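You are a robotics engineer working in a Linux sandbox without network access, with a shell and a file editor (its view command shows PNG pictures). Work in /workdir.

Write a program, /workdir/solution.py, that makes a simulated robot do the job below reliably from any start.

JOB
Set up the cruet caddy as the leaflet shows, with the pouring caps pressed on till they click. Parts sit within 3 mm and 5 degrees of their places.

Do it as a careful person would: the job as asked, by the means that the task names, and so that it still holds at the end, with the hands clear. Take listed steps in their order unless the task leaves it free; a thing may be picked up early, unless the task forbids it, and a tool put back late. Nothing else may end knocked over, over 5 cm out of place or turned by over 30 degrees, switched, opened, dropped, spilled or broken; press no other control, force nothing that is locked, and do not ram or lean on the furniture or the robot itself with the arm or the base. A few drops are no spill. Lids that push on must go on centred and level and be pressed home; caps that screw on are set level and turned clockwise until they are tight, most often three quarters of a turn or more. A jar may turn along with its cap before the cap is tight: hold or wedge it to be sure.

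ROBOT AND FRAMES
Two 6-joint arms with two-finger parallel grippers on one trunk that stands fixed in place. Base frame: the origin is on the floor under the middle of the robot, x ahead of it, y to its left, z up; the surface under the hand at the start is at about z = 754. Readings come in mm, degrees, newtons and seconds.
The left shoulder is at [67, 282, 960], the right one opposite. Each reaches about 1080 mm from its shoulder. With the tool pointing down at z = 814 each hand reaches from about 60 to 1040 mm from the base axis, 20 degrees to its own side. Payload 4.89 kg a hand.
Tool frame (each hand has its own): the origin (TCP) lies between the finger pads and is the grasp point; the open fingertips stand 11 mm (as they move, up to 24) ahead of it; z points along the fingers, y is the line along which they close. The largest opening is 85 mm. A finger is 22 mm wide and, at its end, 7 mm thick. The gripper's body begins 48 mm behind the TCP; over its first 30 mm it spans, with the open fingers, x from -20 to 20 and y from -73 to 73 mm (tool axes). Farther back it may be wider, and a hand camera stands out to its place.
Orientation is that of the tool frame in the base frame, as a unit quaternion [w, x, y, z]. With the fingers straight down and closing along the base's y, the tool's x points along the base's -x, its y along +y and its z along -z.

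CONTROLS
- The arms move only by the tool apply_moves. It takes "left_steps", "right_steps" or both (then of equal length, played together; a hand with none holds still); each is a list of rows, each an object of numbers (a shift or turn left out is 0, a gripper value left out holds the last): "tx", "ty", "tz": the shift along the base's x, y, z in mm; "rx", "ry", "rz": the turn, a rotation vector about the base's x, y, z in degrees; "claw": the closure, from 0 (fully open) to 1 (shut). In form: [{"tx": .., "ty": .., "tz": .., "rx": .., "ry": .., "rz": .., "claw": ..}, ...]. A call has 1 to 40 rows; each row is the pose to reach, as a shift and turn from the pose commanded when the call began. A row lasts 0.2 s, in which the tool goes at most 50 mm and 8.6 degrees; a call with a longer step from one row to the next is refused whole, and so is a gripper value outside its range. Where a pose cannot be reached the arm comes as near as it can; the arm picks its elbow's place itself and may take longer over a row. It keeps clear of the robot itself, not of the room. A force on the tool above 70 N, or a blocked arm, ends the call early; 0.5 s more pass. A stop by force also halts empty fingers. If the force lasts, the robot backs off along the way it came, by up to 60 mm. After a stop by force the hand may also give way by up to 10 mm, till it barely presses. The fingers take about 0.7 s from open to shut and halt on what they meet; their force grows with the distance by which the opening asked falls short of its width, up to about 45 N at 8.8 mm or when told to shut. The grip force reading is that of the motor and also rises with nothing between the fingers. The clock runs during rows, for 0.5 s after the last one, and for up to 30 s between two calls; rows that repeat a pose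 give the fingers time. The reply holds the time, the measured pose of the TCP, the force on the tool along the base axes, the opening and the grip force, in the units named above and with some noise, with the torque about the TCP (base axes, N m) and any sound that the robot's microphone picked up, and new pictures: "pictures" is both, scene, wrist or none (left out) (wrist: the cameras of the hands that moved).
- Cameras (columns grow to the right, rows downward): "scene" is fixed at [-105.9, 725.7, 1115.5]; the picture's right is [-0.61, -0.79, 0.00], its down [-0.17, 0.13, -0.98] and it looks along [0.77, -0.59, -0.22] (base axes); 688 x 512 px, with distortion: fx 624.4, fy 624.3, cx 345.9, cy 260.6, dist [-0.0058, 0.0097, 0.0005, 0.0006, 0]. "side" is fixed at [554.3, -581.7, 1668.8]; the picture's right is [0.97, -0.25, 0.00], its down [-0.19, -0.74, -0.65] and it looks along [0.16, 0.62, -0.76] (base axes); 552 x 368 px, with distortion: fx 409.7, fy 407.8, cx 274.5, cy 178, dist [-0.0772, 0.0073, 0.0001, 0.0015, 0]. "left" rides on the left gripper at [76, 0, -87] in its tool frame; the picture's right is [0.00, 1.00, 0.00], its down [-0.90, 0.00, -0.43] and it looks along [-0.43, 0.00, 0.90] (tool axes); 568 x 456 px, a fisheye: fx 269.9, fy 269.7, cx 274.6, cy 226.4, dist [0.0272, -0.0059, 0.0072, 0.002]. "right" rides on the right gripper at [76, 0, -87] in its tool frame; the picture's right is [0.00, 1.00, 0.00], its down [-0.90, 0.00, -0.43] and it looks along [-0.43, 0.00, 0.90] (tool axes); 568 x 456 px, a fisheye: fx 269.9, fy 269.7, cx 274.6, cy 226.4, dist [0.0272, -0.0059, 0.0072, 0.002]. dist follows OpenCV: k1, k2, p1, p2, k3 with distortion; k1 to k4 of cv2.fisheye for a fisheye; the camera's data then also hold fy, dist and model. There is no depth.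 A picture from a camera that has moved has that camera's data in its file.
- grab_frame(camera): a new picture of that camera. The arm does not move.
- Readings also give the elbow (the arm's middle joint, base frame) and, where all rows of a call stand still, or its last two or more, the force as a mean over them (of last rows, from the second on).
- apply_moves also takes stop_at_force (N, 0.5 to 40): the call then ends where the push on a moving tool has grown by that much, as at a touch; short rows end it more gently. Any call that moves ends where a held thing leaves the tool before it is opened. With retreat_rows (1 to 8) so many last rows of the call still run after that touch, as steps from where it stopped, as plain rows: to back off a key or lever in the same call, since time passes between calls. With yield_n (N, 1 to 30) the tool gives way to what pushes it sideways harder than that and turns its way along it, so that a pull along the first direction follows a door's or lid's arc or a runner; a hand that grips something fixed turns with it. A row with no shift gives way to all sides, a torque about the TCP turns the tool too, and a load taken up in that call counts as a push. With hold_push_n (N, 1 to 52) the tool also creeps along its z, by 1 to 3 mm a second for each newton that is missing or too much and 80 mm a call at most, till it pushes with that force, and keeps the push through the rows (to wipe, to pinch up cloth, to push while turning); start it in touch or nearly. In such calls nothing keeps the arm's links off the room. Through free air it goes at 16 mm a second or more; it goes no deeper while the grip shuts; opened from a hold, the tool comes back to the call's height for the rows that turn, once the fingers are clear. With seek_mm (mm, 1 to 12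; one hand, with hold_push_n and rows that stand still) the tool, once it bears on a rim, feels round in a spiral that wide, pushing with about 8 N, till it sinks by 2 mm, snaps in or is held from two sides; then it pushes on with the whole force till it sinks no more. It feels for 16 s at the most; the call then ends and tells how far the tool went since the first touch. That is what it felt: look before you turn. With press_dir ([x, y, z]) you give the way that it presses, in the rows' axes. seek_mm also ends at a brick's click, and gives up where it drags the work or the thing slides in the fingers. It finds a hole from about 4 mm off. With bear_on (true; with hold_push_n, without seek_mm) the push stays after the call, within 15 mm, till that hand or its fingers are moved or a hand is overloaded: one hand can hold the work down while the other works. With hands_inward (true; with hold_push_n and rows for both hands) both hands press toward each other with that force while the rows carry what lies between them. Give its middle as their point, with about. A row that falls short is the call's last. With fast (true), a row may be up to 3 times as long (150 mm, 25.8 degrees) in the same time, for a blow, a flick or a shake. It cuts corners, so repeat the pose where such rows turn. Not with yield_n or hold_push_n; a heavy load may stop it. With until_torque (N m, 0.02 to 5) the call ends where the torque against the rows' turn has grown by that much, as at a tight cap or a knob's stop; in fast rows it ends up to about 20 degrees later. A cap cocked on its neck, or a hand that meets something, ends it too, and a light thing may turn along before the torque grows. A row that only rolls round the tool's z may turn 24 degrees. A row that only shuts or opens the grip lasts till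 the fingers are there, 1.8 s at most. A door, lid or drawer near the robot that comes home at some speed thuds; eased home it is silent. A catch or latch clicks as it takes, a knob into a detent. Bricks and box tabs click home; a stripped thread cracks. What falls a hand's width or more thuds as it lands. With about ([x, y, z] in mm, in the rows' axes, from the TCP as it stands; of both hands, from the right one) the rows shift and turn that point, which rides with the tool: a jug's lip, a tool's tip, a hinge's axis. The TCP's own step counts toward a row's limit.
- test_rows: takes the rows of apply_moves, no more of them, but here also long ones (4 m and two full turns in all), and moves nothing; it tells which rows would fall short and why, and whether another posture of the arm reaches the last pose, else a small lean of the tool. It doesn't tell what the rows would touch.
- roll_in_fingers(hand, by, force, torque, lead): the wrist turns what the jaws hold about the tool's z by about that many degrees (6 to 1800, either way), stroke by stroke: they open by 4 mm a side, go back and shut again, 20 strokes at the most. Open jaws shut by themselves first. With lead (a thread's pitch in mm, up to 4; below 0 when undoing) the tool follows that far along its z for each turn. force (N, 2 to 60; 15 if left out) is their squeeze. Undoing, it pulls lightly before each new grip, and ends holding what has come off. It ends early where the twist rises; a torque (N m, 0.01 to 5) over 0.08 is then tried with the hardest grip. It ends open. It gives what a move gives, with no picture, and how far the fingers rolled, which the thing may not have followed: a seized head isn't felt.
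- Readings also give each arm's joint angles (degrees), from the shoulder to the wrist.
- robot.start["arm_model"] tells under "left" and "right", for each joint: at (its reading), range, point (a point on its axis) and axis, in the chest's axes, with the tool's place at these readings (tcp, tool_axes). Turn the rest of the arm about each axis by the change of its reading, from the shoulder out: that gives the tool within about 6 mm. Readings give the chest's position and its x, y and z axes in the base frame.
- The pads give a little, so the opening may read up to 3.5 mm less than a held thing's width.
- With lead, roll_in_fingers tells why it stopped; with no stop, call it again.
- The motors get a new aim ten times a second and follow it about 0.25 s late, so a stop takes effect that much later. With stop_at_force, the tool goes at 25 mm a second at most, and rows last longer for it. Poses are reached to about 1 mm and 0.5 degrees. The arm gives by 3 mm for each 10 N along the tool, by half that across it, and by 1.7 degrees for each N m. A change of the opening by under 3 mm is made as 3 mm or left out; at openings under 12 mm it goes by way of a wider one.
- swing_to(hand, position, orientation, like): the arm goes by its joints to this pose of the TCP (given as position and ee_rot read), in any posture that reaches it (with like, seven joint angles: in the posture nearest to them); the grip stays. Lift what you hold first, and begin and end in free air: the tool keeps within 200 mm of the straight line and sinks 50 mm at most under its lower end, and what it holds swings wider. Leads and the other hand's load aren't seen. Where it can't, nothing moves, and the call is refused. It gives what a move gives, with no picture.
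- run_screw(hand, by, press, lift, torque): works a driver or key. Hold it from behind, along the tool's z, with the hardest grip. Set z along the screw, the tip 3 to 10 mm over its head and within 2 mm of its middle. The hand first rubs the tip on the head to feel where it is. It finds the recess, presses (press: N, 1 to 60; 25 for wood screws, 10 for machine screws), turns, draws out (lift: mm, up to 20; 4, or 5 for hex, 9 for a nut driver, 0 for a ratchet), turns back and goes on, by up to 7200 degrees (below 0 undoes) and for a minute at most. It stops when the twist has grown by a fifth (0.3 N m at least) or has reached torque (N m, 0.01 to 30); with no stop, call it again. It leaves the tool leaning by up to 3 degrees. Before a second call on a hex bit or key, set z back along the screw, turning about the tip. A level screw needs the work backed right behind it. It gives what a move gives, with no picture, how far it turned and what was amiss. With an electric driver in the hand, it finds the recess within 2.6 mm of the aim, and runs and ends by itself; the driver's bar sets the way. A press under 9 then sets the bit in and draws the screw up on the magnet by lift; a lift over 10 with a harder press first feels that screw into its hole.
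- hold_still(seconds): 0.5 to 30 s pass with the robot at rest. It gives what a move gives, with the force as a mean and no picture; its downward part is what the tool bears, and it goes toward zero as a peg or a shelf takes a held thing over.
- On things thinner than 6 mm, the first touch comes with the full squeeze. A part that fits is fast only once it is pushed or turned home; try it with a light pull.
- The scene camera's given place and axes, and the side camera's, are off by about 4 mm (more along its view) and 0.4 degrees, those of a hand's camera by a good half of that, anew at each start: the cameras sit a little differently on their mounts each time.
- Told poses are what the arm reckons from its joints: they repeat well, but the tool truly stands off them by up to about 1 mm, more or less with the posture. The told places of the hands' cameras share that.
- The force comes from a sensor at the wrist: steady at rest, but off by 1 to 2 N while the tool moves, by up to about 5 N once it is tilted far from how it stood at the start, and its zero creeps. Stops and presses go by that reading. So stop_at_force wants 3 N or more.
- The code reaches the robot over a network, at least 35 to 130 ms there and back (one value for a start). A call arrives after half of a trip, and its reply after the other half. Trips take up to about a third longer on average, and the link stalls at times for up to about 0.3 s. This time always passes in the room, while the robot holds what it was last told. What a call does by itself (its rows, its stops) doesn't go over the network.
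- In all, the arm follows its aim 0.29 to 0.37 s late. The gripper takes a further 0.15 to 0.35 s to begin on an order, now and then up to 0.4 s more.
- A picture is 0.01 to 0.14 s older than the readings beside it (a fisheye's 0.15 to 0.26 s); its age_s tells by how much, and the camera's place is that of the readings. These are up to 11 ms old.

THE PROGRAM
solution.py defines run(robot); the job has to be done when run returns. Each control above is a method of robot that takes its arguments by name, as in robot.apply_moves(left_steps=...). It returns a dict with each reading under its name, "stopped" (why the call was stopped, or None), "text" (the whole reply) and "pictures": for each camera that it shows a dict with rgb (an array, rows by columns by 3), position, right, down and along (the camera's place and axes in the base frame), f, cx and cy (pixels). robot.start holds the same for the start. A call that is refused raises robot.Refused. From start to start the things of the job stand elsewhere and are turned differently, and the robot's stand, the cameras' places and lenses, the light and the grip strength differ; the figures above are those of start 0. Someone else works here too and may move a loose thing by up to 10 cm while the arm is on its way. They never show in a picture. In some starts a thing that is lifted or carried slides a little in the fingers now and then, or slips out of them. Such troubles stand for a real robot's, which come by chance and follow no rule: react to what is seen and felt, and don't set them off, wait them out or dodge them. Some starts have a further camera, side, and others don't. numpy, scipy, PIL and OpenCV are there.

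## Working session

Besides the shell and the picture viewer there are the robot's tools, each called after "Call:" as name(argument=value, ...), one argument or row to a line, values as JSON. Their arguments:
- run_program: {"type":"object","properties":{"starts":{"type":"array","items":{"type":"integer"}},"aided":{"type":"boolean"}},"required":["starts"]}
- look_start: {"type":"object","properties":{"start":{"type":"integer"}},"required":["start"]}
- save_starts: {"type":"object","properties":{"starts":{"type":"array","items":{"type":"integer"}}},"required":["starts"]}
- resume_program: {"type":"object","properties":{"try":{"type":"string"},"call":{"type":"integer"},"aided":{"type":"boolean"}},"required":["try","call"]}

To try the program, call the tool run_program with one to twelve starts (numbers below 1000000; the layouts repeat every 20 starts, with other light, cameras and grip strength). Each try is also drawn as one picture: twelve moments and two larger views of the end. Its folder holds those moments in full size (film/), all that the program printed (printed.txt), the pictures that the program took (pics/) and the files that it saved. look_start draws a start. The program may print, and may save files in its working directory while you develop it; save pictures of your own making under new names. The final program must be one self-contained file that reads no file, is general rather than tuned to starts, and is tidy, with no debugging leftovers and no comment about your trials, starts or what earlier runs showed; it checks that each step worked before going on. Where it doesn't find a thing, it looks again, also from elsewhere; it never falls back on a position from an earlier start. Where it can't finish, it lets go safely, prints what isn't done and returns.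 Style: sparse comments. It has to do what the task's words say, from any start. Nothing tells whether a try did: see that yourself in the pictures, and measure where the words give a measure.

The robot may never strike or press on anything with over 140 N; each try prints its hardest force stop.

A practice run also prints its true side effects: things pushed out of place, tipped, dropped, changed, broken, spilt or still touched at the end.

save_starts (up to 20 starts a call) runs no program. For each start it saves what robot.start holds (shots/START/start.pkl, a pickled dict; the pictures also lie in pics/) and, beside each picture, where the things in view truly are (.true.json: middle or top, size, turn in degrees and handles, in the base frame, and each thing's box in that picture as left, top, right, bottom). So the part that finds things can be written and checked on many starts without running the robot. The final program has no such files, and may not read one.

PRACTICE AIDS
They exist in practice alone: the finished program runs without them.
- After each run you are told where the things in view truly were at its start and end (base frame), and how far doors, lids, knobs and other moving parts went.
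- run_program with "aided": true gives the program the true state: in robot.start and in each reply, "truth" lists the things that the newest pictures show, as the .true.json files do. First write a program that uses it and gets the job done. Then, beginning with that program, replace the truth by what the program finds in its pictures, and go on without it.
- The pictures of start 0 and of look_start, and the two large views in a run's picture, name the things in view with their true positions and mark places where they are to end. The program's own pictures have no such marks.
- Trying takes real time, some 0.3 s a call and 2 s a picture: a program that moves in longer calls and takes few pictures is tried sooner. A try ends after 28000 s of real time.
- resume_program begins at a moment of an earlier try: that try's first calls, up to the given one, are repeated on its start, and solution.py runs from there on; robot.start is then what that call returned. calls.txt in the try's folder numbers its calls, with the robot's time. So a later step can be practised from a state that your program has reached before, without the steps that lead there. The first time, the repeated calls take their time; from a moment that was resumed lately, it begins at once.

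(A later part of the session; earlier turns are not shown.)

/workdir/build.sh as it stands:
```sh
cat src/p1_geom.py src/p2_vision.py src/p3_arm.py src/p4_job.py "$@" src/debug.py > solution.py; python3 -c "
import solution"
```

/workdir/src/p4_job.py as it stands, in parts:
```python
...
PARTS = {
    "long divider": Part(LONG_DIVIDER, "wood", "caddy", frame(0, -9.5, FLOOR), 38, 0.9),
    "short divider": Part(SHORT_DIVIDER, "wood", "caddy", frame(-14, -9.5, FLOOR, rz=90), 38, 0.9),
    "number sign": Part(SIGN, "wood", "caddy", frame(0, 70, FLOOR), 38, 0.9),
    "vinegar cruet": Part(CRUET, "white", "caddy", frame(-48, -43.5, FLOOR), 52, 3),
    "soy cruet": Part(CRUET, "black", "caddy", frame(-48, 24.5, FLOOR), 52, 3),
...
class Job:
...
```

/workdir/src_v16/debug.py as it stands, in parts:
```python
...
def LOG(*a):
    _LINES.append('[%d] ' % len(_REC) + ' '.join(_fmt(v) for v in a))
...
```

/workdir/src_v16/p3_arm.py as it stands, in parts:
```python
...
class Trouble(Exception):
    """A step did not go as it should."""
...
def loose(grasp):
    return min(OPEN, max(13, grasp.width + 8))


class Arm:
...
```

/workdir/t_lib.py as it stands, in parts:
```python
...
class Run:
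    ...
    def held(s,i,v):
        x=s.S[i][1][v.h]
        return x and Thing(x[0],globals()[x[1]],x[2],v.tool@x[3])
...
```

Call:
run_program(
  starts=[120,121,122,123,124,125,126,127,128,129,130,135],
  aided=true,
)

```text
start 120: the program ran to its end; ended at 782 s after 323 calls; force stops 0; side effects: none; picture: runs/017_start120/film.png
truly, at the start (base frame, mm): cruet caddy middle [622.0, 186.0, 777.0], turned 62.0 degrees; long divider middle [647.0, 460.0, 788.0], turned -84.0 degrees; short divider middle [563.0, 451.0, 788.0], turned -84.0 degrees; number sign middle [767.0, 474.0, 832.0], turned -71.0 degrees; soy cruet middle [846.0, 209.0, 804.0], turned -68.0 degrees; vinegar cruet middle [747.0, 11.0, 804.0], turned -30.0 degrees; chilli pot middle [971.0, -257.0, 784.0], turned 49.0 degrees; chilli pot lid middle [867.0, 57.0, 768.0], turned 9.0 degrees; wipes carton middle [708.0, -252.0, 791.0], turned -101.0 degrees; pouring cap middle [565.0, -111.0, 767.0], turned -179.0 degrees; pouring cap middle [736.0, -88.0, 767.0], turned -58.0 degrees; divider rest middle [605.0, 455.0, 765.0], turned -84.0 degrees; sign rest middle [767.0, 474.0, 765.0], turned -71.0 degrees
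truly, at the end (base frame, mm): cruet caddy middle [622.0, 186.0, 777.0], turned 62.0 degrees; long divider middle [631.0, 182.0, 788.0], turned 62.0 degrees; short divider middle [625.0, 170.0, 788.0], turned 152.0 degrees; number sign middle [561.0, 219.0, 832.0], turned 62.0 degrees; soy cruet middle [579.0, 156.0, 812.0], turned -95.0 degrees; vinegar cruet middle [639.0, 123.0, 812.0], turned -28.0 degrees; chilli pot middle [677.0, 195.0, 792.0], turned -118.0 degrees; chilli pot lid middle [676.0, 197.0, 829.0], turned 63.0 degrees; wipes carton middle [616.0, 228.0, 799.0], turned 63.0 degrees; pouring cap middle [579.0, 156.0, 865.0], turned -176.0 degrees; pouring cap middle [639.0, 123.0, 865.0], turned -42.0 degrees; divider rest middle [605.0, 455.0, 765.0], turned -84.0 degrees
The caddy is set up.

start 121: the program ran to its end; ended at 752 s after 309 calls; force stops 0; side effects: none; picture: runs/017_start121/film.png
truly, at the start (base frame, mm): cruet caddy middle [618.0, 56.0, 767.0], turned -115.0 degrees; long divider middle [737.0, 297.0, 778.0], turned -115.0 degrees; short divider middle [661.0, 332.0, 778.0], turned -115.0 degrees; number sign middle [894.0, 279.0, 822.0], turned -106.0 degrees; soy cruet middle [756.0, -121.0, 794.0], turned -124.0 degrees; vinegar cruet middle [590.0, -149.0, 794.0], turned -18.0 degrees; chilli pot middle [831.0, -2.0, 774.0], turned -41.0 degrees; chilli pot lid middle [748.0, -392.0, 759.0], turned -163.0 degrees; wipes carton middle [909.0, -315.0, 782.0], turned 32.0 degrees; pouring cap middle [600.0, -248.0, 757.0], turned -121.0 degrees; pouring cap middle [737.0, -236.0, 757.0], turned -59.0 degrees; divider rest middle [699.0, 314.0, 755.0], turned -115.0 degrees; sign rest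 middle [894.0, 279.0, 755.0], turned -106.0 degrees
truly, at the end (base frame, mm): cruet caddy middle [618.0, 56.0, 767.0], turned -115.0 degrees; long divider middle [609.0, 60.0, 778.0], turned -115.0 degrees; short divider middle [615.0, 73.0, 779.0], turned 155.0 degrees; number sign middle [681.0, 26.0, 823.0], turned -115.0 degrees; soy cruet middle [660.0, 89.0, 802.0], turned -164.0 degrees; vinegar cruet middle [600.0, 119.0, 802.0], turned 2.0 degrees; chilli pot middle [563.0, 44.0, 782.0], turned 65.0 degrees; chilli pot lid middle [564.0, 44.0, 820.0], turned -115.0 degrees; wipes carton middle [625.0, 16.0, 790.0], turned 64.0 degrees; pouring cap middle [660.0, 89.0, 855.0], turned -146.0 degrees; pouring cap middle [600.0, 119.0, 855.0], turned -24.0 degrees
The caddy is set up.

start 122: the program ran to its end; ended at 922 s after 385 calls; force stops 0; side effects: none; picture: runs/017_start122/film.png
truly, at the start (base frame, mm): cruet caddy middle [619.0, 149.0, 763.0], turned -3.0 degrees; long divider middle [648.0, 360.0, 774.0], turned -111.0 degrees; short divider middle [569.0, 390.0, 774.0], turned -111.0 degrees; number sign middle [763.0, 420.0, 818.0], turned -75.0 degrees; soy cruet middle [473.0, -238.0, 790.0], turned -165.0 degrees; vinegar cruet middle [440.0, 55.0, 790.0], turned 166.0 degrees; chilli pot middle [847.0, -2.0, 770.0], turned -10.0 degrees; chilli pot lid middle [709.0, -348.0, 754.0], turned 43.0 degrees; wipes carton middle [755.0, -178.0, 777.0], turned 89.0 degrees; pouring cap middle [976.0, -189.0, 753.0], turned 122.0 degrees; pouring cap middle [618.0, -56.0, 753.0], turned 157.0 degrees; divider rest middle [609.0, 375.0, 751.0], turned -111.0 degrees; sign rest middle [763.0, 420.0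, 751.0], turned -75.0 degrees
truly, at the end (base frame, mm): cruet caddy middle [619.0, 149.0, 763.0], turned -3.0 degrees; long divider middle [618.0, 140.0, 774.0], turned -3.0 degrees; short divider middle [605.0, 141.0, 774.0], turned 87.0 degrees; number sign middle [623.0, 219.0, 818.0], turned -3.0 degrees; soy cruet middle [573.0, 177.0, 798.0], turned -78.0 degrees; vinegar cruet middle [569.0, 107.0, 798.0], turned 178.0 degrees; chilli pot middle [652.0, 102.0, 778.0], turned 177.0 degrees; chilli pot lid middle [651.0, 103.0, 815.0], turned 177.0 degrees; wipes carton middle [655.0, 171.0, 785.0], turned 177.0 degrees; pouring cap middle [573.0, 177.0, 851.0], turned 97.0 degrees; pouring cap middle [569.0, 107.0, 851.0], turned 169.0 degrees; divider rest middle [609.0, 375.0, 751.0], turned -111.0 degrees
Trying again: the right arm fell short: stopped in row 25 (right hand): the held thing left the tool; the commanded pose is now the measured one
The caddy is set up.

start 123: the program ran to its end; ended at 687 s after 302 calls; force stops 0; side effects: none; picture: runs/017_start123/film.png
truly, at the start (base frame, mm): cruet caddy middle [529.0, 5.0, 766.0], turned -71.0 degrees; long divider middle [539.0, 306.0, 777.0], turned -71.0 degrees; short divider middle [460.0, 279.0, 777.0], turned -71.0 degrees; number sign middle [720.0, 402.0, 821.0], turned -89.0 degrees; soy cruet middle [648.0, -153.0, 793.0], turned -81.0 degrees; vinegar cruet middle [720.0, -187.0, 793.0], turned -174.0 degrees; chilli pot middle [718.0, -399.0, 773.0], turned -49.0 degrees; chilli pot lid middle [840.0, -220.0, 758.0], turned -109.0 degrees; wipes carton middle [809.0, -106.0, 781.0], turned 171.0 degrees; pouring cap middle [636.0, -307.0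, 756.0], turned -78.0 degrees; pouring cap middle [783.0, 39.0, 756.0], turned -87.0 degrees; divider rest middle [499.0, 292.0, 754.0], turned -71.0 degrees; sign rest middle [720.0, 402.0, 754.0], turned -89.0 degrees
truly, at the end (base frame, mm): cruet caddy middle [529.0, 5.0, 766.0], turned -71.0 degrees; long divider middle [520.0, 2.0, 777.0], turned -71.0 degrees; short divider middle [516.0, 15.0, 777.0], turned -161.0 degrees; number sign middle [595.0, 28.0, 821.0], turned 109.0 degrees; soy cruet middle [537.0, 58.0, 801.0], turned -77.0 degrees; vinegar cruet middle [472.0, 36.0, 801.0], turned -159.0 degrees; chilli pot middle [499.0, -41.0, 781.0], turned -71.0 degrees; chilli pot lid middle [498.0, -41.0, 819.0], turned -70.0 degrees; wipes carton middle [563.0, -19.0, 789.0], turned 109.0 degrees; pouring cap middle [537.0, 58.0, 854.0], turned -56.0 degrees; pouring cap middle [472.0, 36.0, 854.0], turned -97.0 degrees; divider rest middle [500.0, 293.0, 754.0], turned -71.0 degrees
The caddy is set up.

start 124: the program ran to its end; ended at 797 s after 329 calls; force stops 0; side effects: none; picture: runs/017_start124/film.png
truly, at the start (base frame, mm): cruet caddy middle [492.0, 70.0, 773.0], turned -117.0 degrees; long divider middle [711.0, 446.0, 784.0], turned -97.0 degrees; short divider middle [627.0, 456.0, 784.0], turned -97.0 degrees; number sign middle [834.0, 295.0, 828.0], turned -127.0 degrees; soy cruet middle [790.0, 175.0, 800.0], turned 91.0 degrees; vinegar cruet middle [792.0, -92.0, 800.0], turned 95.0 degrees; chilli pot middle [860.0, -17.0, 780.0], turned -179.0 degrees; chilli pot lid middle [818.0, -294.0, 764.0], turned 79.0 degrees; wipes carton middle [682.0, -239.0, 787.0], turned 148.0 degrees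; pouring cap middle [655.0, 249.0, 763.0], turned 114.0 degrees; pouring cap middle [517.0, -243.0, 763.0], turned 95.0 degrees; divider rest middle [669.0, 451.0, 761.0], turned -97.0 degrees; sign rest middle [834.0, 295.0, 761.0], turned -127.0 degrees; leaflet middle [1050.0, 199.0, 883.0], turned -84.0 degrees
truly, at the end (base frame, mm): cruet caddy middle [492.0, 70.0, 773.0], turned -117.0 degrees; long divider middle [484.0, 74.0, 784.0], turned -117.0 degrees; short divider middle [490.0, 86.0, 784.0], turned 153.0 degrees; number sign middle [555.0, 38.0, 828.0], turned -117.0 degrees; soy cruet middle [537.0, 101.0, 808.0], turned 82.0 degrees; vinegar cruet middle [475.0, 131.0, 808.0], turned 124.0 degrees; chilli pot middle [438.0, 58.0, 788.0], turned -117.0 degrees; chilli pot lid middle [438.0, 59.0, 825.0], turned 63.0 degrees; wipes carton middle [500.0, 28.0, 795.0], turned 63.0 degrees; pouring cap middle [537.0, 101.0, 861.0], turned 86.0 degrees; pouring cap middle [475.0, 131.0, 861.0], turned 113.0 degrees; divider rest middle [670.0, 451.0, 761.0], turned -97.0 degrees
Trying again: the right arm fell short: stopped in row 5 (right hand): the held thing left the tool; the commanded pose is now the measured one
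The caddy is set up.

start 125: the program ran to its end; ended at 814 s after 340 calls; force stops 0; side effects: none; picture: runs/017_start125/film.png
truly, at the start (base frame, mm): cruet caddy middle [618.0, 66.0, 765.0], turned 85.0 degrees; long divider middle [787.0, 296.0, 776.0], turned -105.0 degrees; short divider middle [706.0, 318.0, 776.0], turned -105.0 degrees; number sign middle [899.0, 246.0, 820.0], turned -99.0 degrees; soy cruet middle [846.0, 123.0, 792.0], turned 28.0 degrees; vinegar cruet middle [791.0, -187.0, 792.0], turned -82.0 degrees; chilli pot middle [844.0, -17.0, 772.0], turned 63.0 degrees; chilli pot lid middle [667.0, -318.0, 757.0], turned -153.0 degrees; wipes carton middle [603.0, -142.0, 780.0], turned -47.0 degrees; pouring cap middle [733.0, -108.0, 755.0], turned -113.0 degrees; pouring cap middle [1069.0, -248.0, 755.0], turned 102.0 degrees; divider rest middle [746.0, 307.0, 753.0], turned -105.0 degrees; sign rest middle [899.0, 246.0, 753.0], turned -99.0 degrees
truly, at the end (base frame, mm): cruet caddy middle [618.0, 66.0, 765.0], turned 85.0 degrees; long divider middle [628.0, 65.0, 776.0], turned 84.0 degrees; short divider middle [626.0, 51.0, 776.0], turned 174.0 degrees; number sign middle [548.0, 73.0, 820.0], turned 85.0 degrees; soy cruet middle [589.0, 20.0, 800.0], turned 38.0 degrees; vinegar cruet middle [657.0, 13.0, 800.0], turned -72.0 degrees; chilli pot middle [665.0, 95.0, 780.0], turned -95.0 degrees; chilli pot lid middle [665.0, 95.0, 818.0], turned -96.0 degrees; wipes carton middle [597.0, 102.0, 788.0], turned 84.0 degrees; pouring cap middle [589.0, 20.0, 853.0], turned -139.0 degrees; pouring cap middle [657.0, 13.0, 853.0], turned 120.0 degrees
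Trying again: the red cap is not where it was
The caddy is set up.

start 126: the program ran to its end; ended at 940 s after 366 calls; force stops 0; side effects: none; picture: runs/017_start126/film.png
truly, at the start (base frame, mm): cruet caddy middle [585.0, 10.0, 768.0], turned -3.0 degrees; long divider middle [639.0, 340.0, 779.0], turned -58.0 degrees; short divider middle [567.0, 296.0, 779.0], turned -58.0 degrees; number sign middle [799.0, 358.0, 823.0], turned -57.0 degrees; soy cruet middle [744.0, -64.0, 795.0], turned -101.0 degrees; vinegar cruet middle [987.0, -213.0, 795.0], turned 158.0 degrees; chilli pot middle [777.0, -316.0, 775.0], turned -64.0 degrees; chilli pot lid middle [635.0, -281.0, 760.0], turned -166.0 degrees; wipes carton middle [624.0, -398.0, 783.0], turned -127.0 degrees; pouring cap middle [842.0, -5.0, 758.0], turned -74.0 degrees; pouring cap middle [777.0, 32.0, 758.0], turned 166.0 degrees; divider rest middle [603.0, 318.0, 756.0], turned -58.0 degrees; sign rest middle [799.0, 358.0, 756.0], turned -57.0 degrees; leaflet middle [987.0, 158.0, 878.0], turned -86.0 degrees
truly, at the end (base frame, mm): cruet caddy middle [585.0, 10.0, 768.0], turned -3.0 degrees; long divider middle [584.0, 1.0, 779.0], turned -3.0 degrees; short divider middle [570.0, 2.0, 779.0], turned -93.0 degrees; number sign middle [588.0, 80.0, 823.0], turned -3.0 degrees; soy cruet middle [538.0, 37.0, 803.0], turned -29.0 degrees; vinegar cruet middle [534.0, -30.0, 803.0], turned 167.0 degrees; chilli pot middle [616.0, -35.0, 783.0], turned -3.0 degrees; chilli pot lid middle [616.0, -35.0, 821.0], turned 177.0 degrees; wipes carton middle [620.0, 33.0, 791.0], turned -3.0 degrees; pouring cap middle [538.0, 37.0, 856.0], turned -33.0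 degrees; pouring cap middle [534.0, -30.0, 856.0], turned 148.0 degrees; divider rest middle [603.0, 318.0, 756.0], turned -58.0 degrees
Trying again: the vinegar cruet is not where it was
Trying again: the red cap is not where it was
The caddy is set up.

start 127: the program ran to its end; ended at 763 s after 339 calls; force stops 0; side effects: none; picture: runs/017_start127/film.png
truly, at the start (base frame, mm): cruet caddy middle [589.0, 194.0, 763.0], turned 166.0 degrees; long divider middle [674.0, 448.0, 774.0], turned -116.0 degrees; short divider middle [599.0, 485.0, 774.0], turned -116.0 degrees; number sign middle [836.0, 380.0, 818.0], turned -92.0 degrees; soy cruet middle [875.0, 135.0, 790.0], turned -126.0 degrees; vinegar cruet middle [834.0, -241.0, 790.0], turned -51.0 degrees; chilli pot middle [640.0, -65.0, 770.0], turned -70.0 degrees; chilli pot lid middle [927.0, -85.0, 755.0], turned 106.0 degrees; wipes carton middle [1040.0, -178.0, 778.0], turned -140.0 degrees; pouring cap middle [792.0, 114.0, 753.0], turned -128.0 degrees; pouring cap middle [668.0, 50.0, 753.0], turned 127.0 degrees; divider rest middle [637.0, 467.0, 751.0], turned -116.0 degrees; sign rest middle [836.0, 380.0, 751.0], turned -92.0 degrees
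truly, at the end (base frame, mm): cruet caddy middle [589.0, 194.0, 763.0], turned 166.0 degrees; long divider middle [591.0, 203.0, 774.0], turned 166.0 degrees; short divider middle [605.0, 199.0, 774.0], turned -104.0 degrees; number sign middle [573.0, 126.0, 818.0], turned 166.0 degrees; soy cruet middle [630.0, 159.0, 798.0], turned 146.0 degrees; vinegar cruet middle [645.0, 225.0, 798.0], turned -21.0 degrees; chilli pot middle [566.0, 244.0, 778.0], turned -14.0 degrees; chilli pot lid middle [566.0, 244.0, 816.0], turned 166.0 degrees; wipes carton middle [551.0, 179.0, 786.0], turned 166.0 degrees; pouring cap middle [630.0, 159.0, 851.0], turned -67.0 degrees; pouring cap middle [645.0, 225.0, 851.0], turned 39.0 degrees; divider rest middle [636.0, 467.0, 751.0], turned -116.0 degrees
The caddy is set up.

start 128: the program ran to its end; ended at 815 s after 324 calls; force stops 0; side effects: none; picture: runs/017_start128/film.png
truly, at the start (base frame, mm): cruet caddy middle [568.0, 67.0, 780.0], turned 96.0 degrees; long divider middle [670.0, 303.0, 791.0], turned -81.0 degrees; short divider middle [587.0, 289.0, 791.0], turned -81.0 degrees; number sign middle [784.0, 223.0, 835.0], turned -67.0 degrees; soy cruet middle [806.0, -84.0, 807.0], turned 143.0 degrees; vinegar cruet middle [616.0, -305.0, 807.0], turned -80.0 degrees; chilli pot middle [606.0, -131.0, 787.0], turned 126.0 degrees; chilli pot lid middle [524.0, -384.0, 771.0], turned -137.0 degrees; wipes carton middle [728.0, -278.0, 794.0], turned -78.0 degrees; pouring cap middle [777.0, -370.0, 770.0], turned -103.0 degrees; pouring cap middle [696.0, -183.0, 770.0], turned 161.0 degrees; divider rest middle [629.0, 296.0, 768.0], turned -81.0 degrees; sign rest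 middle [784.0, 223.0, 768.0], turned -67.0 degrees; leaflet middle [968.0, 86.0, 889.0], turned -90.0 degrees
truly, at the end (base frame, mm): cruet caddy middle [569.0, 67.0, 780.0], turned 96.0 degrees; long divider middle [578.0, 69.0, 791.0], turned 96.0 degrees; short divider middle [579.0, 54.0, 791.0], turned 6.0 degrees; number sign middle [499.0, 60.0, 835.0], turned -84.0 degrees; soy cruet middle [550.0, 18.0, 815.0], turned 134.0 degrees; vinegar cruet middle [618.0, 24.0, 815.0], turned -43.0 degrees; chilli pot middle [608.0, 106.0, 795.0], turned -84.0 degrees; chilli pot lid middle [608.0, 105.0, 832.0], turned -84.0 degrees; wipes carton middle [541.0, 99.0, 802.0], turned 96.0 degrees; pouring cap middle [550.0, 18.0, 868.0], turned -52.0 degrees; pouring cap middle [618.0, 24.0, 868.0], turned -118.0 degrees; divider rest middle [629.0, 296.0, 768.0], turned -81.0 degrees
Trying again: the chilli pot is not where it was
The caddy is set up.

start 129: the program ran to its end; ended at 730 s after 305 calls; force stops 0; side effects: none; picture: runs/017_start129/film.png
truly, at the start (base frame, mm): cruet caddy middle [729.0, 64.0, 766.0], turned -33.0 degrees; long divider middle [669.0, 313.0, 777.0], turned -87.0 degrees; short divider middle [586.0, 308.0, 777.0], turned -87.0 degrees; number sign middle [806.0, 326.0, 821.0], turned -73.0 degrees; soy cruet middle [607.0, -287.0, 793.0], turned 89.0 degrees; vinegar cruet middle [619.0, -465.0, 793.0], turned -40.0 degrees; chilli pot middle [544.0, -140.0, 773.0], turned -95.0 degrees; chilli pot lid middle [816.0, -152.0, 757.0], turned 128.0 degrees; wipes carton middle [818.0, -329.0, 780.0], turned 58.0 degrees; pouring cap middle [682.0, -163.0, 756.0], turned 151.0 degrees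; pouring cap middle [489.0, 51.0, 756.0], turned 43.0 degrees; divider rest middle [627.0, 311.0, 754.0], turned -87.0 degrees; sign rest middle [806.0, 326.0, 754.0], turned -73.0 degrees
truly, at the end (base frame, mm): cruet caddy middle [730.0, 64.0, 766.0], turned -33.0 degrees; long divider middle [724.0, 56.0, 777.0], turned -33.0 degrees; short divider middle [713.0, 63.0, 777.0], turned 57.0 degrees; number sign middle [768.0, 123.0, 821.0], turned -33.0 degrees; soy cruet middle [703.0, 111.0, 801.0], turned 146.0 degrees; vinegar cruet middle [665.0, 54.0, 801.0], turned 2.0 degrees; chilli pot middle [734.0, 8.0, 781.0], turned -33.0 degrees; chilli pot lid middle [734.0, 9.0, 818.0], turned 146.0 degrees; wipes carton middle [771.0, 65.0, 788.0], turned 147.0 degrees; pouring cap middle [703.0, 111.0, 854.0], turned 163.0 degrees; pouring cap middle [665.0, 54.0, 854.0], turned 54.0 degrees; divider rest middle [628.0, 311.0, 754.0], turned -87.0 degrees
The caddy is set up.

start 130: the program ran to its end; ended at 745 s after 318 calls; force stops 0; side effects: none; picture: runs/017_start130/film.png
truly, at the start (base frame, mm): cruet caddy middle [806.0, 84.0, 773.0], turned -9.0 degrees; long divider middle [681.0, 356.0, 784.0], turned -89.0 degrees; short divider middle [597.0, 356.0, 784.0], turned -89.0 degrees; number sign middle [897.0, 453.0, 828.0], turned -87.0 degrees; soy cruet middle [791.0, -321.0, 800.0], turned -115.0 degrees; vinegar cruet middle [682.0, -141.0, 800.0], turned 73.0 degrees; chilli pot middle [746.0, -58.0, 780.0], turned -20.0 degrees; chilli pot lid middle [585.0, -46.0, 764.0], turned 138.0 degrees; wipes carton middle [840.0, -90.0, 787.0], turned -118.0 degrees; pouring cap middle [477.0, -141.0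, 763.0], turned -132.0 degrees; pouring cap middle [660.0, 150.0, 763.0], turned -95.0 degrees; divider rest middle [639.0, 356.0, 761.0], turned -89.0 degrees; sign rest middle [897.0, 453.0, 761.0], turned -87.0 degrees
truly, at the end (base frame, mm): cruet caddy middle [806.0, 84.0, 773.0], turned -9.0 degrees; long divider middle [805.0, 75.0, 784.0], turned -9.0 degrees; short divider middle [791.0, 77.0, 784.0], turned 81.0 degrees; number sign middle [817.0, 153.0, 828.0], turned 171.0 degrees; soy cruet middle [763.0, 115.0, 808.0], turned -34.0 degrees; vinegar cruet middle [752.0, 48.0, 808.0], turned 79.0 degrees; chilli pot middle [833.0, 35.0, 788.0], turned -9.0 degrees; chilli pot lid middle [832.0, 35.0, 825.0], turned 171.0 degrees; wipes carton middle [844.0, 103.0, 795.0], turned -9.0 degrees; pouring cap middle [763.0, 115.0, 861.0], turned -25.0 degrees; pouring cap middle [752.0, 48.0, 861.0], turned -104.0 degrees; divider rest middle [640.0, 356.0, 761.0], turned -90.0 degrees
The caddy is set up.

start 135: the program ran to its end; ended at 718 s after 306 calls; force stops 0; side effects: none; picture: runs/017_start135/film.png
truly, at the start (base frame, mm): cruet caddy middle [666.0, 139.0, 775.0], turned 88.0 degrees; long divider middle [637.0, 386.0, 786.0], turned -61.0 degrees; short divider middle [564.0, 345.0, 786.0], turned -61.0 degrees; number sign middle [752.0, 435.0, 830.0], turned -98.0 degrees; soy cruet middle [519.0, -42.0, 802.0], turned 156.0 degrees; vinegar cruet middle [863.0, -48.0, 802.0], turned 50.0 degrees; chilli pot middle [472.0, -237.0, 782.0], turned 48.0 degrees; chilli pot lid middle [716.0, -101.0, 767.0], turned -69.0 degrees; wipes carton middle [904.0, -124.0, 790.0], turned -168.0 degrees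; pouring cap middle [721.0, -274.0, 765.0], turned -31.0 degrees; pouring cap middle [766.0, -388.0, 765.0], turned -46.0 degrees; divider rest middle [600.0, 366.0, 763.0], turned -61.0 degrees; sign rest middle [752.0, 435.0, 763.0], turned -98.0 degrees
truly, at the end (base frame, mm): cruet caddy middle [666.0, 139.0, 775.0], turned 88.0 degrees; long divider middle [675.0, 139.0, 786.0], turned 88.0 degrees; short divider middle [675.0, 125.0, 786.0], turned -2.0 degrees; number sign middle [596.0, 141.0, 830.0], turned 88.0 degrees; soy cruet middle [640.0, 92.0, 810.0], turned -176.0 degrees; vinegar cruet middle [707.0, 89.0, 810.0], turned 3.0 degrees; chilli pot middle [711.0, 172.0, 790.0], turned 88.0 degrees; chilli pot lid middle [710.0, 171.0, 828.0], turned -92.0 degrees; wipes carton middle [643.0, 174.0, 798.0], turned 89.0 degrees; pouring cap middle [640.0, 92.0, 863.0], turned -33.0 degrees; pouring cap middle [707.0, 89.0, 863.0], turned -3.0 degrees; divider rest middle [600.0, 366.0, 763.0], turned -61.0 degrees
The caddy is set up.
```

```bash
cd /workdir && python3 fin.py runs/017_* | sed 's/TROUBLE the //g; s/fell short: stopped in row//'
```

```text
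017_start120 0.8|1.4|0.8|1.1|1.5|0.9|0.6|1.4 [323] cpu 40.10 
     lon. sho. num. vin. soy. blu. red. chiR. chi. wip. pot.
017_start121 0.4|0.4|0.6|1.6|0.5|1.3|1.4|0.5 [309] cpu 34.61 
     lon. sho. num. vin. soy. blu. red. chi. wip. pot.
017_start122 0.7|0.9|0.3|1.1|1.2|2.2|1.0|0.8 [385] cpu 84.78 
     lon. sho. num. vin. soy. blu. redR{[203] right arm  25 (right hand)}<0.88 141><0.83 145> redHR. red. chi. wip. wip. pot.
017_start123 0.1|0.6|0.3|0.3|0.6|0.3|0.3|1.0 [302] cpu 33.76 
     lons. sho. num. vin. soy. blu. reds. chi. wips. pot.
017_start124 0.6|0.8|0.7|1.5|1.5|1.5|1.7|0.5 [329] cpu 75.80 
     lon. sho. num. vins. soys. blu. red. chi{[233] right arm  5 (right hand):}<0.86 1><0.83 0> chis. wips. pot.
017_start125 0.6|0.3|0.9|1.4|0.5|1.3|0.4|1.3 [340] cpu 71.30 
     lon. sho. num. vin. soy. bluR. blu. red{[213] red cap is not where it was}<0.96 1><0.92 1> red. chi. wip. pot.
017_start126 0.7|0.9|0.7|1.2|0.3|0.7|0.4|0.7 [366] cpu 110.77 
     lon. shos. num. vinR. vin{[140] vinegar cruet is not where it was}<0.89 0><0.83 0> vin. soy. blu. red{[238] red cap is not where it was}<0.96 2><0.91 2> red. chi. wip. pot.
017_start127 0.4|0.8|0.9|1.2|0.5|0.7|1.1|0.7 [339] cpu 45.87 
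     lon. sho. num. vin. soy. blu. red. chi. wipR. wip. potR. pot.
017_start128 1.1|0.9|0.5|0.7|1.3|1.0|0.8|0.8 [324] cpu 76.05 
     lon. sho. num. vin. soy. blu. red. chi{[227] chilli pot is not where it was}<0.90 1><0.86 0> chi. wip. pot.
017_start129 0.8|0.7|0.3|1.1|0.3|1.3|1.3|0.8 [305] cpu 36.79 
     lon. sho... num. vin. soy. blu. red. chi. wip. pot.
017_start130 0.6|0.4|0.1|0.6|0.9|0.8|0.6|1.1 [318] cpu 40.23 
     lons. sho. nums. vin. soy. blu. reds. chi. wipR. wips. pot.
017_start135 0.6|0.3|0.4|0.9|0.2|0.6|0.3|0.8 [306] cpu 35.03 
     lon. sho. num. vin. soy. blu. red. chi. wip. pot.
```

```bash
cd /workdir && grep -E "calib|sits" runs/017_start122/log.txt | cut -c1-150; awk '/== chilli/{p=1} p' runs/017_start122/log.txt | grep -E "==|lowered|\*" | cut -c1-150
```

```text
[26] calib left <-3.04 0.14 -2.01 | 0.05 0.31 0.20> 1.00 <619.06 149.08 740.59 | 0.01 -0.03 -3.12> 0.94
[33] calib right <1.25 -0.98 -0.82 | -0.26 -0.09 -0.20> 1.00 <618.36 148.74 739.43 | 0.03 -0.00 -3.09> 0.90
[60] sits long divider <0.24 -9.60 8.00 | -0.00 0.00 -0.33> <0.24 -0.10 -0.00 | -0.00 0.00 -0.33>
[86] sits short divider <-13.93 -8.92 8.00 | 0.00 0.00 90.12> <0.58 -0.07 -0.00 | 0.00 0.00 0.12>
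[111] sits number sign <0.05 69.86 8.00 | 0.00 0.00 -0.16> <0.05 -0.14 -0.00 | 0.00 0.00 -0.16>
[135] sits vinegar cruet <-47.87 -44.05 8.00 | 0.00 -0.00 165.00> <-0.27 0.50 -0.00 | -0.00 -0.00 0.00>
[161] sits soy cruet <-47.99 24.52 8.00 | 0.00 -0.00 -90.00> <-0.02 0.01 -0.00 | 0.00 -0.00 -0.00>
[191] sits blue cap <-47.68 -44.21 98.00 | 0.00 -0.00 165.00> <-0.22 0.10 -0.00 | 0.00 0.00 -0.00>
[281] sits red cap <-47.74 25.55 98.00 | -0.00 -0.00 60.00> <1.02 0.30 -0.00 | -0.00 0.00 -0.00>
[306] sits chilli pot <34.85 -44.68 8.00 | 0.00 -0.00 0.06> <0.85 -1.18 0.00 | 0.00 -0.00 0.06>
[332] sits wipes carton <33.10 22.04 8.00 | -0.00 -0.00 179.88> <0.90 2.46 0.00 | -0.00 0.00 -0.12>
[354] sits wipes carton <34.61 24.02 8.00 | -0.00 0.00 -179.82> <-0.61 0.48 -0.00 | -0.00 -0.00 0.18>
[379] sits pot lid <33.75 -44.18 61.00 | 0.00 0.00 -179.48> <1.10 -0.51 -0.00 | 0.00 0.00 0.46>
[384] sits long divider <0.14 -9.39 8.00 | -0.00 0.00 -0.20> <0.14 0.11 -0.00 | -0.00 0.00 -0.20>
[384] sits short divider <-13.92 -9.64 8.00 | -0.00 -0.00 90.22> <-0.14 -0.08 -0.00 | -0.00 0.00 0.22>
[384] sits number sign <-0.26 70.31 7.99 | 0.00 0.00 -0.43> <-0.26 0.31 -0.01 | 0.00 0.00 -0.43>
[384] sits blue cap <-47.45 -44.10 98.00 | 0.00 -0.00 165.00> <-0.19 -0.16 -0.00 | -0.00 -0.00 -0.00>
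[384] sits red cap <-46.84 25.16 98.00 | -0.00 0.00 60.00> <0.11 -0.97 -0.00 | -0.00 0.00 0.00>
[384] sits wipes carton <34.52 24.14 7.99 | -0.00 0.00 -179.75> <-0.52 0.36 -0.01 | -0.00 -0.00 0.25>
[384] sits pot lid <33.99 -44.13 61.00 | -0.00 -0.00 179.82> <-0.24 -0.04 0.00 | -0.00 -0.00 -0.70>
[281] == chilli pot 52 ((18.04 left 4 0.00 0.00))
[299]   * {'stopped': 'stopped in row 4 (left hand): the force on the tool changed by as much as w'}
[299] lowered -0.80 <0.97 -0.56 -0.80 | -0.34 -0.09 0.10>
[306] == wipes carton 52 ((34.76 right 80 0.00 0.00))
[324]   * {'stopped': 'stopped in row 4 (right hand): the force on the tool changed by as much as '}
[324] lowered 0.13 <-0.42 0.68 0.13 | 0.23 0.09 0.04>
[332] == wipes carton 0 ((75.10 left 80 0.00 0.00))
[346]   * {'stopped': 'stopped in row 11 (left hand): the force on the tool changed by as much as '}
[346] lowered -1.59 <-1.03 -0.24 -1.59 | 0.12 0.32 0.16>
[354] == pot lid 7 ((7.90 right 21 0.00 0.00))
[371]   * {'stopped': 'stopped in row 18 (right hand): the force on the tool changed by as much as'}
[371] lowered -0.19 <-0.17 0.70 -0.19 | 0.15 -0.07 -0.12>
```

```bash
cd /workdir && cat > src/dev_drop.py <<'EOF'


_take, _drive = Job.take, Arm.drive
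_DROPPED, _LEFT = {'number sign'}, [None]
def _take2(self, name, route, rise):
    rng = np.random.default_rng(int(self.table * 1000) + list(PARTS).index(name))
    _LEFT[0] = None if name in _DROPPED or rng.random() > 0.6 else int(rng.uniform(5, 36))
    _take(self, name, route, rise)
def _drive2(self, poses, opening=None, **k):
    if self.held and _LEFT[0] is not None and not k and opening is None:
        if _LEFT[0] < len(poses):
            n, _LEFT[0] = _LEFT[0], None
            _DROPPED.add(self.held.name)
            if n > 2:
                _drive(self, poses[:n - 2])
            _drive(self, poses[max(0, n - 2):n + 3], loose(self.grasp))
            _drive(self, [self.pose] * 3)
            LOG('TROUBLE DROP')
            raise Trouble('drop')
        _LEFT[0] -= len(poses)
    return _drive(self, poses, opening, **k)
Job.take, Arm.drive = _take2, _drive2
def print(*a, _p=print):
    if not a[0].startswith('Trying'): _p(*a)
EOF
sh build.sh src/dev_drop.py
```

```text
(no output)
```

Call:
run_program(
  starts=[131,132,133,134,136,138],
  aided=true,
)

```text
start 131: the program ran to its end; ended at 1060 s after 420 calls; force stops 1, the hardest at 82 N; side effects: none; picture: runs/018_start131/film.png
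truly, at the start (base frame, mm): cruet caddy middle [537.0, 110.0, 766.0], turned -26.0 degrees; long divider middle [593.0, 399.0, 777.0], turned -62.0 degrees; short divider middle [518.0, 360.0, 777.0], turned -62.0 degrees; number sign middle [742.0, 387.0, 821.0], turned -102.0 degrees; soy cruet middle [741.0, -31.0, 793.0], turned 101.0 degrees; vinegar cruet middle [775.0, 124.0, 793.0], turned 59.0 degrees; chilli pot middle [463.0, -246.0, 773.0], turned -3.0 degrees; chilli pot lid middle [615.0, -51.0, 758.0], turned 172.0 degrees; wipes carton middle [466.0, -366.0, 781.0], turned 39.0 degrees; pouring cap middle [523.0, -144.0, 756.0], turned -108.0 degrees; pouring cap middle [893.0, -75.0, 756.0], turned 172.0 degrees; divider rest middle [555.0, 379.0, 754.0], turned -62.0 degrees; sign rest middle [742.0, 387.0, 754.0], turned -102.0 degrees; leaflet middle [950.0, 218.0, 876.0], turned -83.0 degrees
truly, at the end (base frame, mm): cruet caddy middle [537.0, 110.0, 766.0], turned -26.0 degrees; long divider middle [532.0, 102.0, 777.0], turned -26.0 degrees; short divider middle [520.0, 107.0, 777.0], turned 64.0 degrees; number sign middle [566.0, 173.0, 821.0], turned 154.0 degrees; soy cruet middle [504.0, 154.0, 801.0], turned 150.0 degrees; vinegar cruet middle [474.0, 92.0, 801.0], turned 47.0 degrees; chilli pot middle [548.0, 56.0, 781.0], turned -26.0 degrees; chilli pot lid middle [548.0, 56.0, 819.0], turned 154.0 degrees; wipes carton middle [578.0, 117.0, 789.0], turned 154.0 degrees; pouring cap middle [504.0, 154.0, 854.0], turned 64.0 degrees; pouring cap middle [474.0, 92.0, 854.0], turned -171.0 degrees; divider rest middle [555.0, 379.0, 754.0], turned -62.0 degrees
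The caddy is set up.

start 132: the program ran to its end; ended at 1528 s after 549 calls; force stops 0; side effects: cd pot lid was dropped, not set down; cd wipes was dropped, not set down; cd vinegar was dropped, not set down; picture: runs/018_start132/film.png
truly, at the start (base frame, mm): cruet caddy middle [763.0, -34.0, 766.0], turned 140.0 degrees; long divider middle [742.0, 231.0, 777.0], turned -100.0 degrees; short divider middle [660.0, 245.0, 777.0], turned -100.0 degrees; number sign middle [872.0, 170.0, 821.0], turned -110.0 degrees; soy cruet middle [744.0, -295.0, 793.0], turned -30.0 degrees; vinegar cruet middle [663.0, -241.0, 793.0], turned -170.0 degrees; chilli pot middle [740.0, -452.0, 773.0], turned -13.0 degrees; chilli pot lid middle [488.0, -351.0, 758.0], turned -1.0 degrees; wipes carton middle [1019.0, -383.0, 781.0], turned -90.0 degrees; pouring cap middle [533.0, -55.0, 756.0], turned -28.0 degrees; pouring cap middle [599.0, -416.0, 756.0], turned 36.0 degrees; divider rest middle [701.0, 238.0, 754.0], turned -100.0 degrees
truly, at the end (base frame, mm): cruet caddy middle [763.0, -34.0, 766.0], turned 140.0 degrees; long divider middle [769.0, -27.0, 777.0], turned 140.0 degrees; short divider middle [779.0, -36.0, 777.0], turned -130.0 degrees; number sign middle [718.0, -88.0, 821.0], turned 140.0 degrees; soy cruet middle [783.0, -86.0, 801.0], turned 21.0 degrees; vinegar cruet middle [828.0, -33.0, 801.0], turned -128.0 degrees; chilli pot middle [764.0, 21.0, 781.0], turned 140.0 degrees; chilli pot lid middle [764.0, 21.0, 819.0], turned 140.0 degrees; wipes carton middle [721.0, -31.0, 789.0], turned 140.0 degrees; pouring cap middle [783.0, -86.0, 854.0], turned -31.0 degrees; pouring cap middle [828.0,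 -33.0, 854.0], turned 66.0 degrees
The caddy is set up.

start 133: the program ran to its end; ended at 1265 s after 494 calls; force stops 0; side effects: none; picture: runs/018_start133/film.png
truly, at the start (base frame, mm): cruet caddy middle [648.0, 106.0, 780.0], turned 110.0 degrees; long divider middle [592.0, 397.0, 791.0], turned -67.0 degrees; short divider middle [515.0, 364.0, 791.0], turned -67.0 degrees; number sign middle [864.0, 371.0, 835.0], turned -73.0 degrees; soy cruet middle [616.0, -98.0, 807.0], turned 117.0 degrees; vinegar cruet middle [437.0, 31.0, 807.0], turned -112.0 degrees; chilli pot middle [718.0, -355.0, 787.0], turned -35.0 degrees; chilli pot lid middle [819.0, -143.0, 772.0], turned -96.0 degrees; wipes carton middle [854.0, -322.0, 795.0], turned 116.0 degrees; pouring cap middle [396.0, -200.0, 770.0], turned -170.0 degrees; pouring cap middle [613.0, -204.0, 770.0], turned 169.0 degrees; divider rest middle [553.0, 381.0, 768.0], turned -67.0 degrees; sign rest middle [864.0, 371.0, 768.0], turned -73.0 degrees
truly, at the end (base frame, mm): cruet caddy middle [648.0, 106.0, 780.0], turned 110.0 degrees; long divider middle [656.0, 109.0, 791.0], turned 110.0 degrees; short divider middle [661.0, 96.0, 791.0], turned 20.0 degrees; number sign middle [582.0, 81.0, 835.0], turned -70.0 degrees; soy cruet middle [642.0, 52.0, 815.0], turned 123.0 degrees; vinegar cruet middle [705.0, 76.0, 815.0], turned -117.0 degrees; chilli pot middle [677.0, 153.0, 795.0], turned 110.0 degrees; chilli pot lid middle [676.0, 153.0, 833.0], turned -69.0 degrees; wipes carton middle [613.0, 129.0, 803.0], turned 110.0 degrees; pouring cap middle [642.0, 52.0, 868.0], turned -165.0 degrees; pouring cap middle [705.0, 76.0, 868.0], turned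 -175.0 degrees; divider rest middle [553.0, 381.0, 768.0], turned -67.0 degrees
The caddy is set up.

start 134: the program ran to its end; ended at 1180 s after 330 calls; force stops 0; side effects: none; picture: runs/018_start134/film.png
truly, at the start (base frame, mm): cruet caddy middle [772.0, -6.0, 781.0], turned 81.0 degrees; long divider middle [677.0, 286.0, 792.0], turned -111.0 degrees; short divider middle [599.0, 317.0, 792.0], turned -111.0 degrees; number sign middle [832.0, 237.0, 836.0], turned -95.0 degrees; soy cruet middle [728.0, -173.0, 808.0], turned -73.0 degrees; vinegar cruet middle [587.0, 71.0, 808.0], turned 139.0 degrees; chilli pot middle [489.0, -172.0, 788.0], turned 47.0 degrees; chilli pot lid middle [815.0, -229.0, 772.0], turned 117.0 degrees; wipes carton middle [720.0, -336.0, 795.0], turned -61.0 degrees; pouring cap middle [636.0, -145.0, 771.0], turned -84.0 degrees; pouring cap middle [826.0, -403.0, 771.0], turned -171.0 degrees; divider rest middle [638.0, 301.0, 769.0], turned -111.0 degrees; sign rest middle [832.0, 237.0, 769.0], turned -95.0 degrees
truly, at the end (base frame, mm): cruet caddy middle [769.0, -9.0, 781.0], turned 80.0 degrees; long divider middle [769.0, 4.0, 791.0], turned 134.0 degrees; short divider middle [599.0, 317.0, 792.0], turned -111.0 degrees; number sign middle [832.0, 237.0, 836.0], turned -95.0 degrees; soy cruet middle [728.0, -173.0, 808.0], turned -73.0 degrees; vinegar cruet middle [587.0, 71.0, 808.0], turned 139.0 degrees; chilli pot middle [489.0, -172.0, 788.0], turned 47.0 degrees; chilli pot lid middle [815.0, -229.0, 772.0], turned 117.0 degrees; wipes carton middle [720.0, -336.0, 795.0], turned -61.0 degrees; pouring cap middle [636.0, -145.0, 771.0], turned -84.0 degrees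; pouring cap middle [826.0, -403.0, 771.0], turned -171.0 degrees
Not done: long divider, short divider, number sign, vinegar cruet, soy cruet, blue cap, red cap, chilli pot, wipes carton, pot lid

start 136: the program ran to its end; ended at 1540 s after 574 calls; force stops 0; side effects: none; picture: runs/018_start136/film.png
truly, at the start (base frame, mm): cruet caddy middle [558.0, 23.0, 772.0], turned 99.0 degrees; long divider middle [635.0, 316.0, 783.0], turned -83.0 degrees; short divider middle [551.0, 306.0, 783.0], turned -83.0 degrees; number sign middle [727.0, 226.0, 827.0], turned -72.0 degrees; soy cruet middle [728.0, -37.0, 799.0], turned -46.0 degrees; vinegar cruet middle [631.0, -156.0, 799.0], turned -1.0 degrees; chilli pot middle [517.0, -298.0, 779.0], turned -151.0 degrees; chilli pot lid middle [840.0, -236.0, 763.0], turned 4.0 degrees; wipes carton middle [702.0, -424.0, 786.0], turned 41.0 degrees; pouring cap middle [617.0, -320.0, 762.0], turned 45.0 degrees; pouring cap middle [722.0, -297.0, 762.0], turned -92.0 degrees; divider rest middle [593.0, 311.0, 760.0], turned -83.0 degrees; sign rest middle [727.0, 226.0, 760.0], turned -72.0 degrees; leaflet middle [951.0, 101.0, 882.0], turned -84.0 degrees
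truly, at the end (base frame, mm): cruet caddy middle [557.0, 23.0, 772.0], turned 99.0 degrees; long divider middle [567.0, 25.0, 783.0], turned 99.0 degrees; short divider middle [569.0, 11.0, 783.0], turned 9.0 degrees; number sign middle [488.0, 13.0, 827.0], turned -81.0 degrees; soy cruet middle [541.0, -28.0, 807.0], turned -60.0 degrees; vinegar cruet middle [608.0, -17.0, 807.0], turned -7.0 degrees; chilli pot middle [595.0, 64.0, 787.0], turned -80.0 degrees; chilli pot lid middle [595.0, 64.0, 824.0], turned 100.0 degrees; wipes carton middle [528.0, 53.0, 794.0], turned -81.0 degrees; pouring cap middle [541.0, -28.0, 860.0], turned 54.0 degrees; pouring cap middle [608.0, -17.0, 860.0], turned -98.0 degrees; divider rest middle [593.0, 311.0, 760.0], turned -83.0 degrees
The caddy is set up.

start 138: the program ran to its end; ended at 444 s after 159 calls; force stops 0; side effects: none; picture: runs/018_start138/film.png
truly, at the start (base frame, mm): cruet caddy middle [659.0, 65.0, 766.0], turned -171.0 degrees; long divider middle [651.0, 343.0, 777.0], turned -112.0 degrees; short divider middle [573.0, 374.0, 777.0], turned -112.0 degrees; number sign middle [811.0, 326.0, 821.0], turned -107.0 degrees; soy cruet middle [732.0, -125.0, 793.0], turned -5.0 degrees; vinegar cruet middle [803.0, -245.0, 793.0], turned 47.0 degrees; chilli pot middle [489.0, -227.0, 773.0], turned 142.0 degrees; chilli pot lid middle [801.0, -363.0, 758.0], turned 15.0 degrees; wipes carton middle [610.0, -363.0, 781.0], turned 142.0 degrees; pouring cap middle [834.0, 182.0, 756.0], turned -49.0 degrees; pouring cap middle [510.0, -20.0, 756.0], turned 50.0 degrees; divider rest middle [612.0, 359.0, 754.0], turned -112.0 degrees; sign rest middle [811.0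, 326.0, 754.0], turned -107.0 degrees
truly, at the end (base frame, mm): cruet caddy middle [665.0, 68.0, 766.0], turned -174.0 degrees; long divider middle [664.0, 77.0, 777.0], turned -174.0 degrees; short divider middle [638.0, 209.0, 746.0], turned 164.0 degrees; number sign middle [811.0, 326.0, 821.0], turned -107.0 degrees; soy cruet middle [732.0, -125.0, 793.0], turned -5.0 degrees; vinegar cruet middle [803.0, -245.0, 793.0], turned 47.0 degrees; chilli pot middle [489.0, -227.0, 773.0], turned 142.0 degrees; chilli pot lid middle [801.0, -363.0, 758.0], turned 15.0 degrees; wipes carton middle [610.0, -363.0, 781.0], turned 142.0 degrees; pouring cap middle [834.0, 182.0, 756.0], turned -49.0 degrees; pouring cap middle [510.0, -20.0, 756.0], turned 50.0 degrees; divider rest middle [612.0, 359.0, 754.0], turned -112.0 degrees
Not done: short divider, number sign, vinegar cruet, soy cruet, blue cap, red cap, chilli pot, wipes carton, pot lid
```

```bash
cd /workdir && python3 fin.py runs/018_* | sed 's/TROUBLE the //g; s/fell short: stopped in row//; s/is not where it was/lost/g'; python3 - <<'EOF'
import cv2,numpy as np,glob
ims=[cv2.imread(sorted(glob.glob(f'runs/018_start{s}/pics/*.png'))[-k])[30:340,90:470] for s in (134,138) for k in (1,2)]
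cv2.imwrite('v/a.png',np.hstack(ims))
EOF
```

```text
018_start131 1.0|0.6|1.7|0.8|1.1|0.5|0.3|0.5 [420] cpu 143.18 
     lon. sho. num. vin. soy. blu![176]<0.96 1><0.91 3> blu. red![234]<0.87 141><0.87 145> redHR{[274] left arm  9 (left hand): t}{[275] right arm fell short: None}. red. chi. wip![353]<0.99 0><0.99 0> wip. pot.
018_start132 0.3|0.9|0.4|1.5|2.6|0.9|0.2|0.9 [549] cpu 356.07 
     lon. shos. num. vin![127]<0.77 90><0.70 90> vinHR. vin. soy.{[218] soy cruet lost}<0.28 86><0.21 119><0.42 0><0.10 1><0.53 92><0.84 2> soy. blu![315]<0.91 0><0.83 2> blu. red. chi. wipR![423]<0.98 1><0.95 0> wip. pot![476]<0.88 0><0.92 0> pot{[502] left arm  7 (left hand): t}<0.91 1><0.92 0> pot.
018_start133 1.0|0.7|1.1|0.4|0.8|0.3|0.7|1.3 [494] cpu 223.27 
     lon![46]<0.94 90><0.90 89> lon<0.89 89><0.89 90> lonHs. sho. num. vin![181]<0.84 90><0.91 90> vinR. vin. soy. blu![280]<0.91 1><0.86 1> blu. red. chi![367]<0.77 90><0.78 88> chiHR{[405] left arm fell short: None}{[407] left arm fell short: None}. chi. wip. pot.
018_start134 19.9 yaw52 tilt75|382.8 z-17 yaw78|267.9 z-17 yaw4|254.5 z-25|122.8 z-25|380.2 z-25 yaw-34|367.6 z-26 yaw38|248.8 z-78 yaw36 [330] cpu 523.63 
     lon![47]<0.61 66><0.57 85> lonH{[65] long divider lost}<0.53 43><0.29 82><0.48 127><0.69 88> lonH{[122] long divider lost}<0.64 67><0.62 91> lonH{[138] long divider lost}<0.53 45><0.26 76><0.49 129><0.38 121><0.76 5><0.32 88>{[200] long divider is nowhere to be seen}<0.74 152><0.29 46><0.78 174><0.64 179> lonH{[246] long divider lost}<0.48 56><0.33 72><0.53 126><0.43 102><0.73 162><0.65 165> lonH{[317] right arm  4 (right hand):} lonH{[328] right arm fell short: stopped in row 4 (right hand):}
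018_start136 0.8|0.5|1.0|0.8|0.7|0.7|0.6|0.7 [574] cpu 345.53 
     lon![47]<0.71 0><0.69 0> lon.. sho![100]<0.87 73><0.93 72> sho<0.95 91><0.94 91> shoH. num. vin. soy![239]<0.83 1><0.75 3> soy. soy. blu. red![338]<0.92 144><0.85 145> redHR{[378] left arm fell short: None}. red. chi![432]<0.90 0><0.85 1> chi. wip![480]<0.97 0><0.96 0> wip. pot![529]<0.92 10><0.82 10> pot.
018_start138 0.4|136.1 z-31 yaw68 tilt90|355.8 yaw67|373.5 z-8|174.5 z-8|361.9 z-8 yaw-44|403.8 z-8 yaw-44|502.0 z-60 yaw9 [159] cpu 134.10 
     lon![46]<0.88 98><0.87 99> lonH. sho![111]<0.91 90><0.91 89> shoH{[126] left arm fell short: None} shoH{[127] left arm fell short: None} shoH{[131] left arm fell short: None} shoH{[132] left arm fell short: None} shoH{[140] short divider lost}<0.93 90><0.91 89> shoH{[156] left arm fell short: None} shoH{[157] left arm fell short: None}
```

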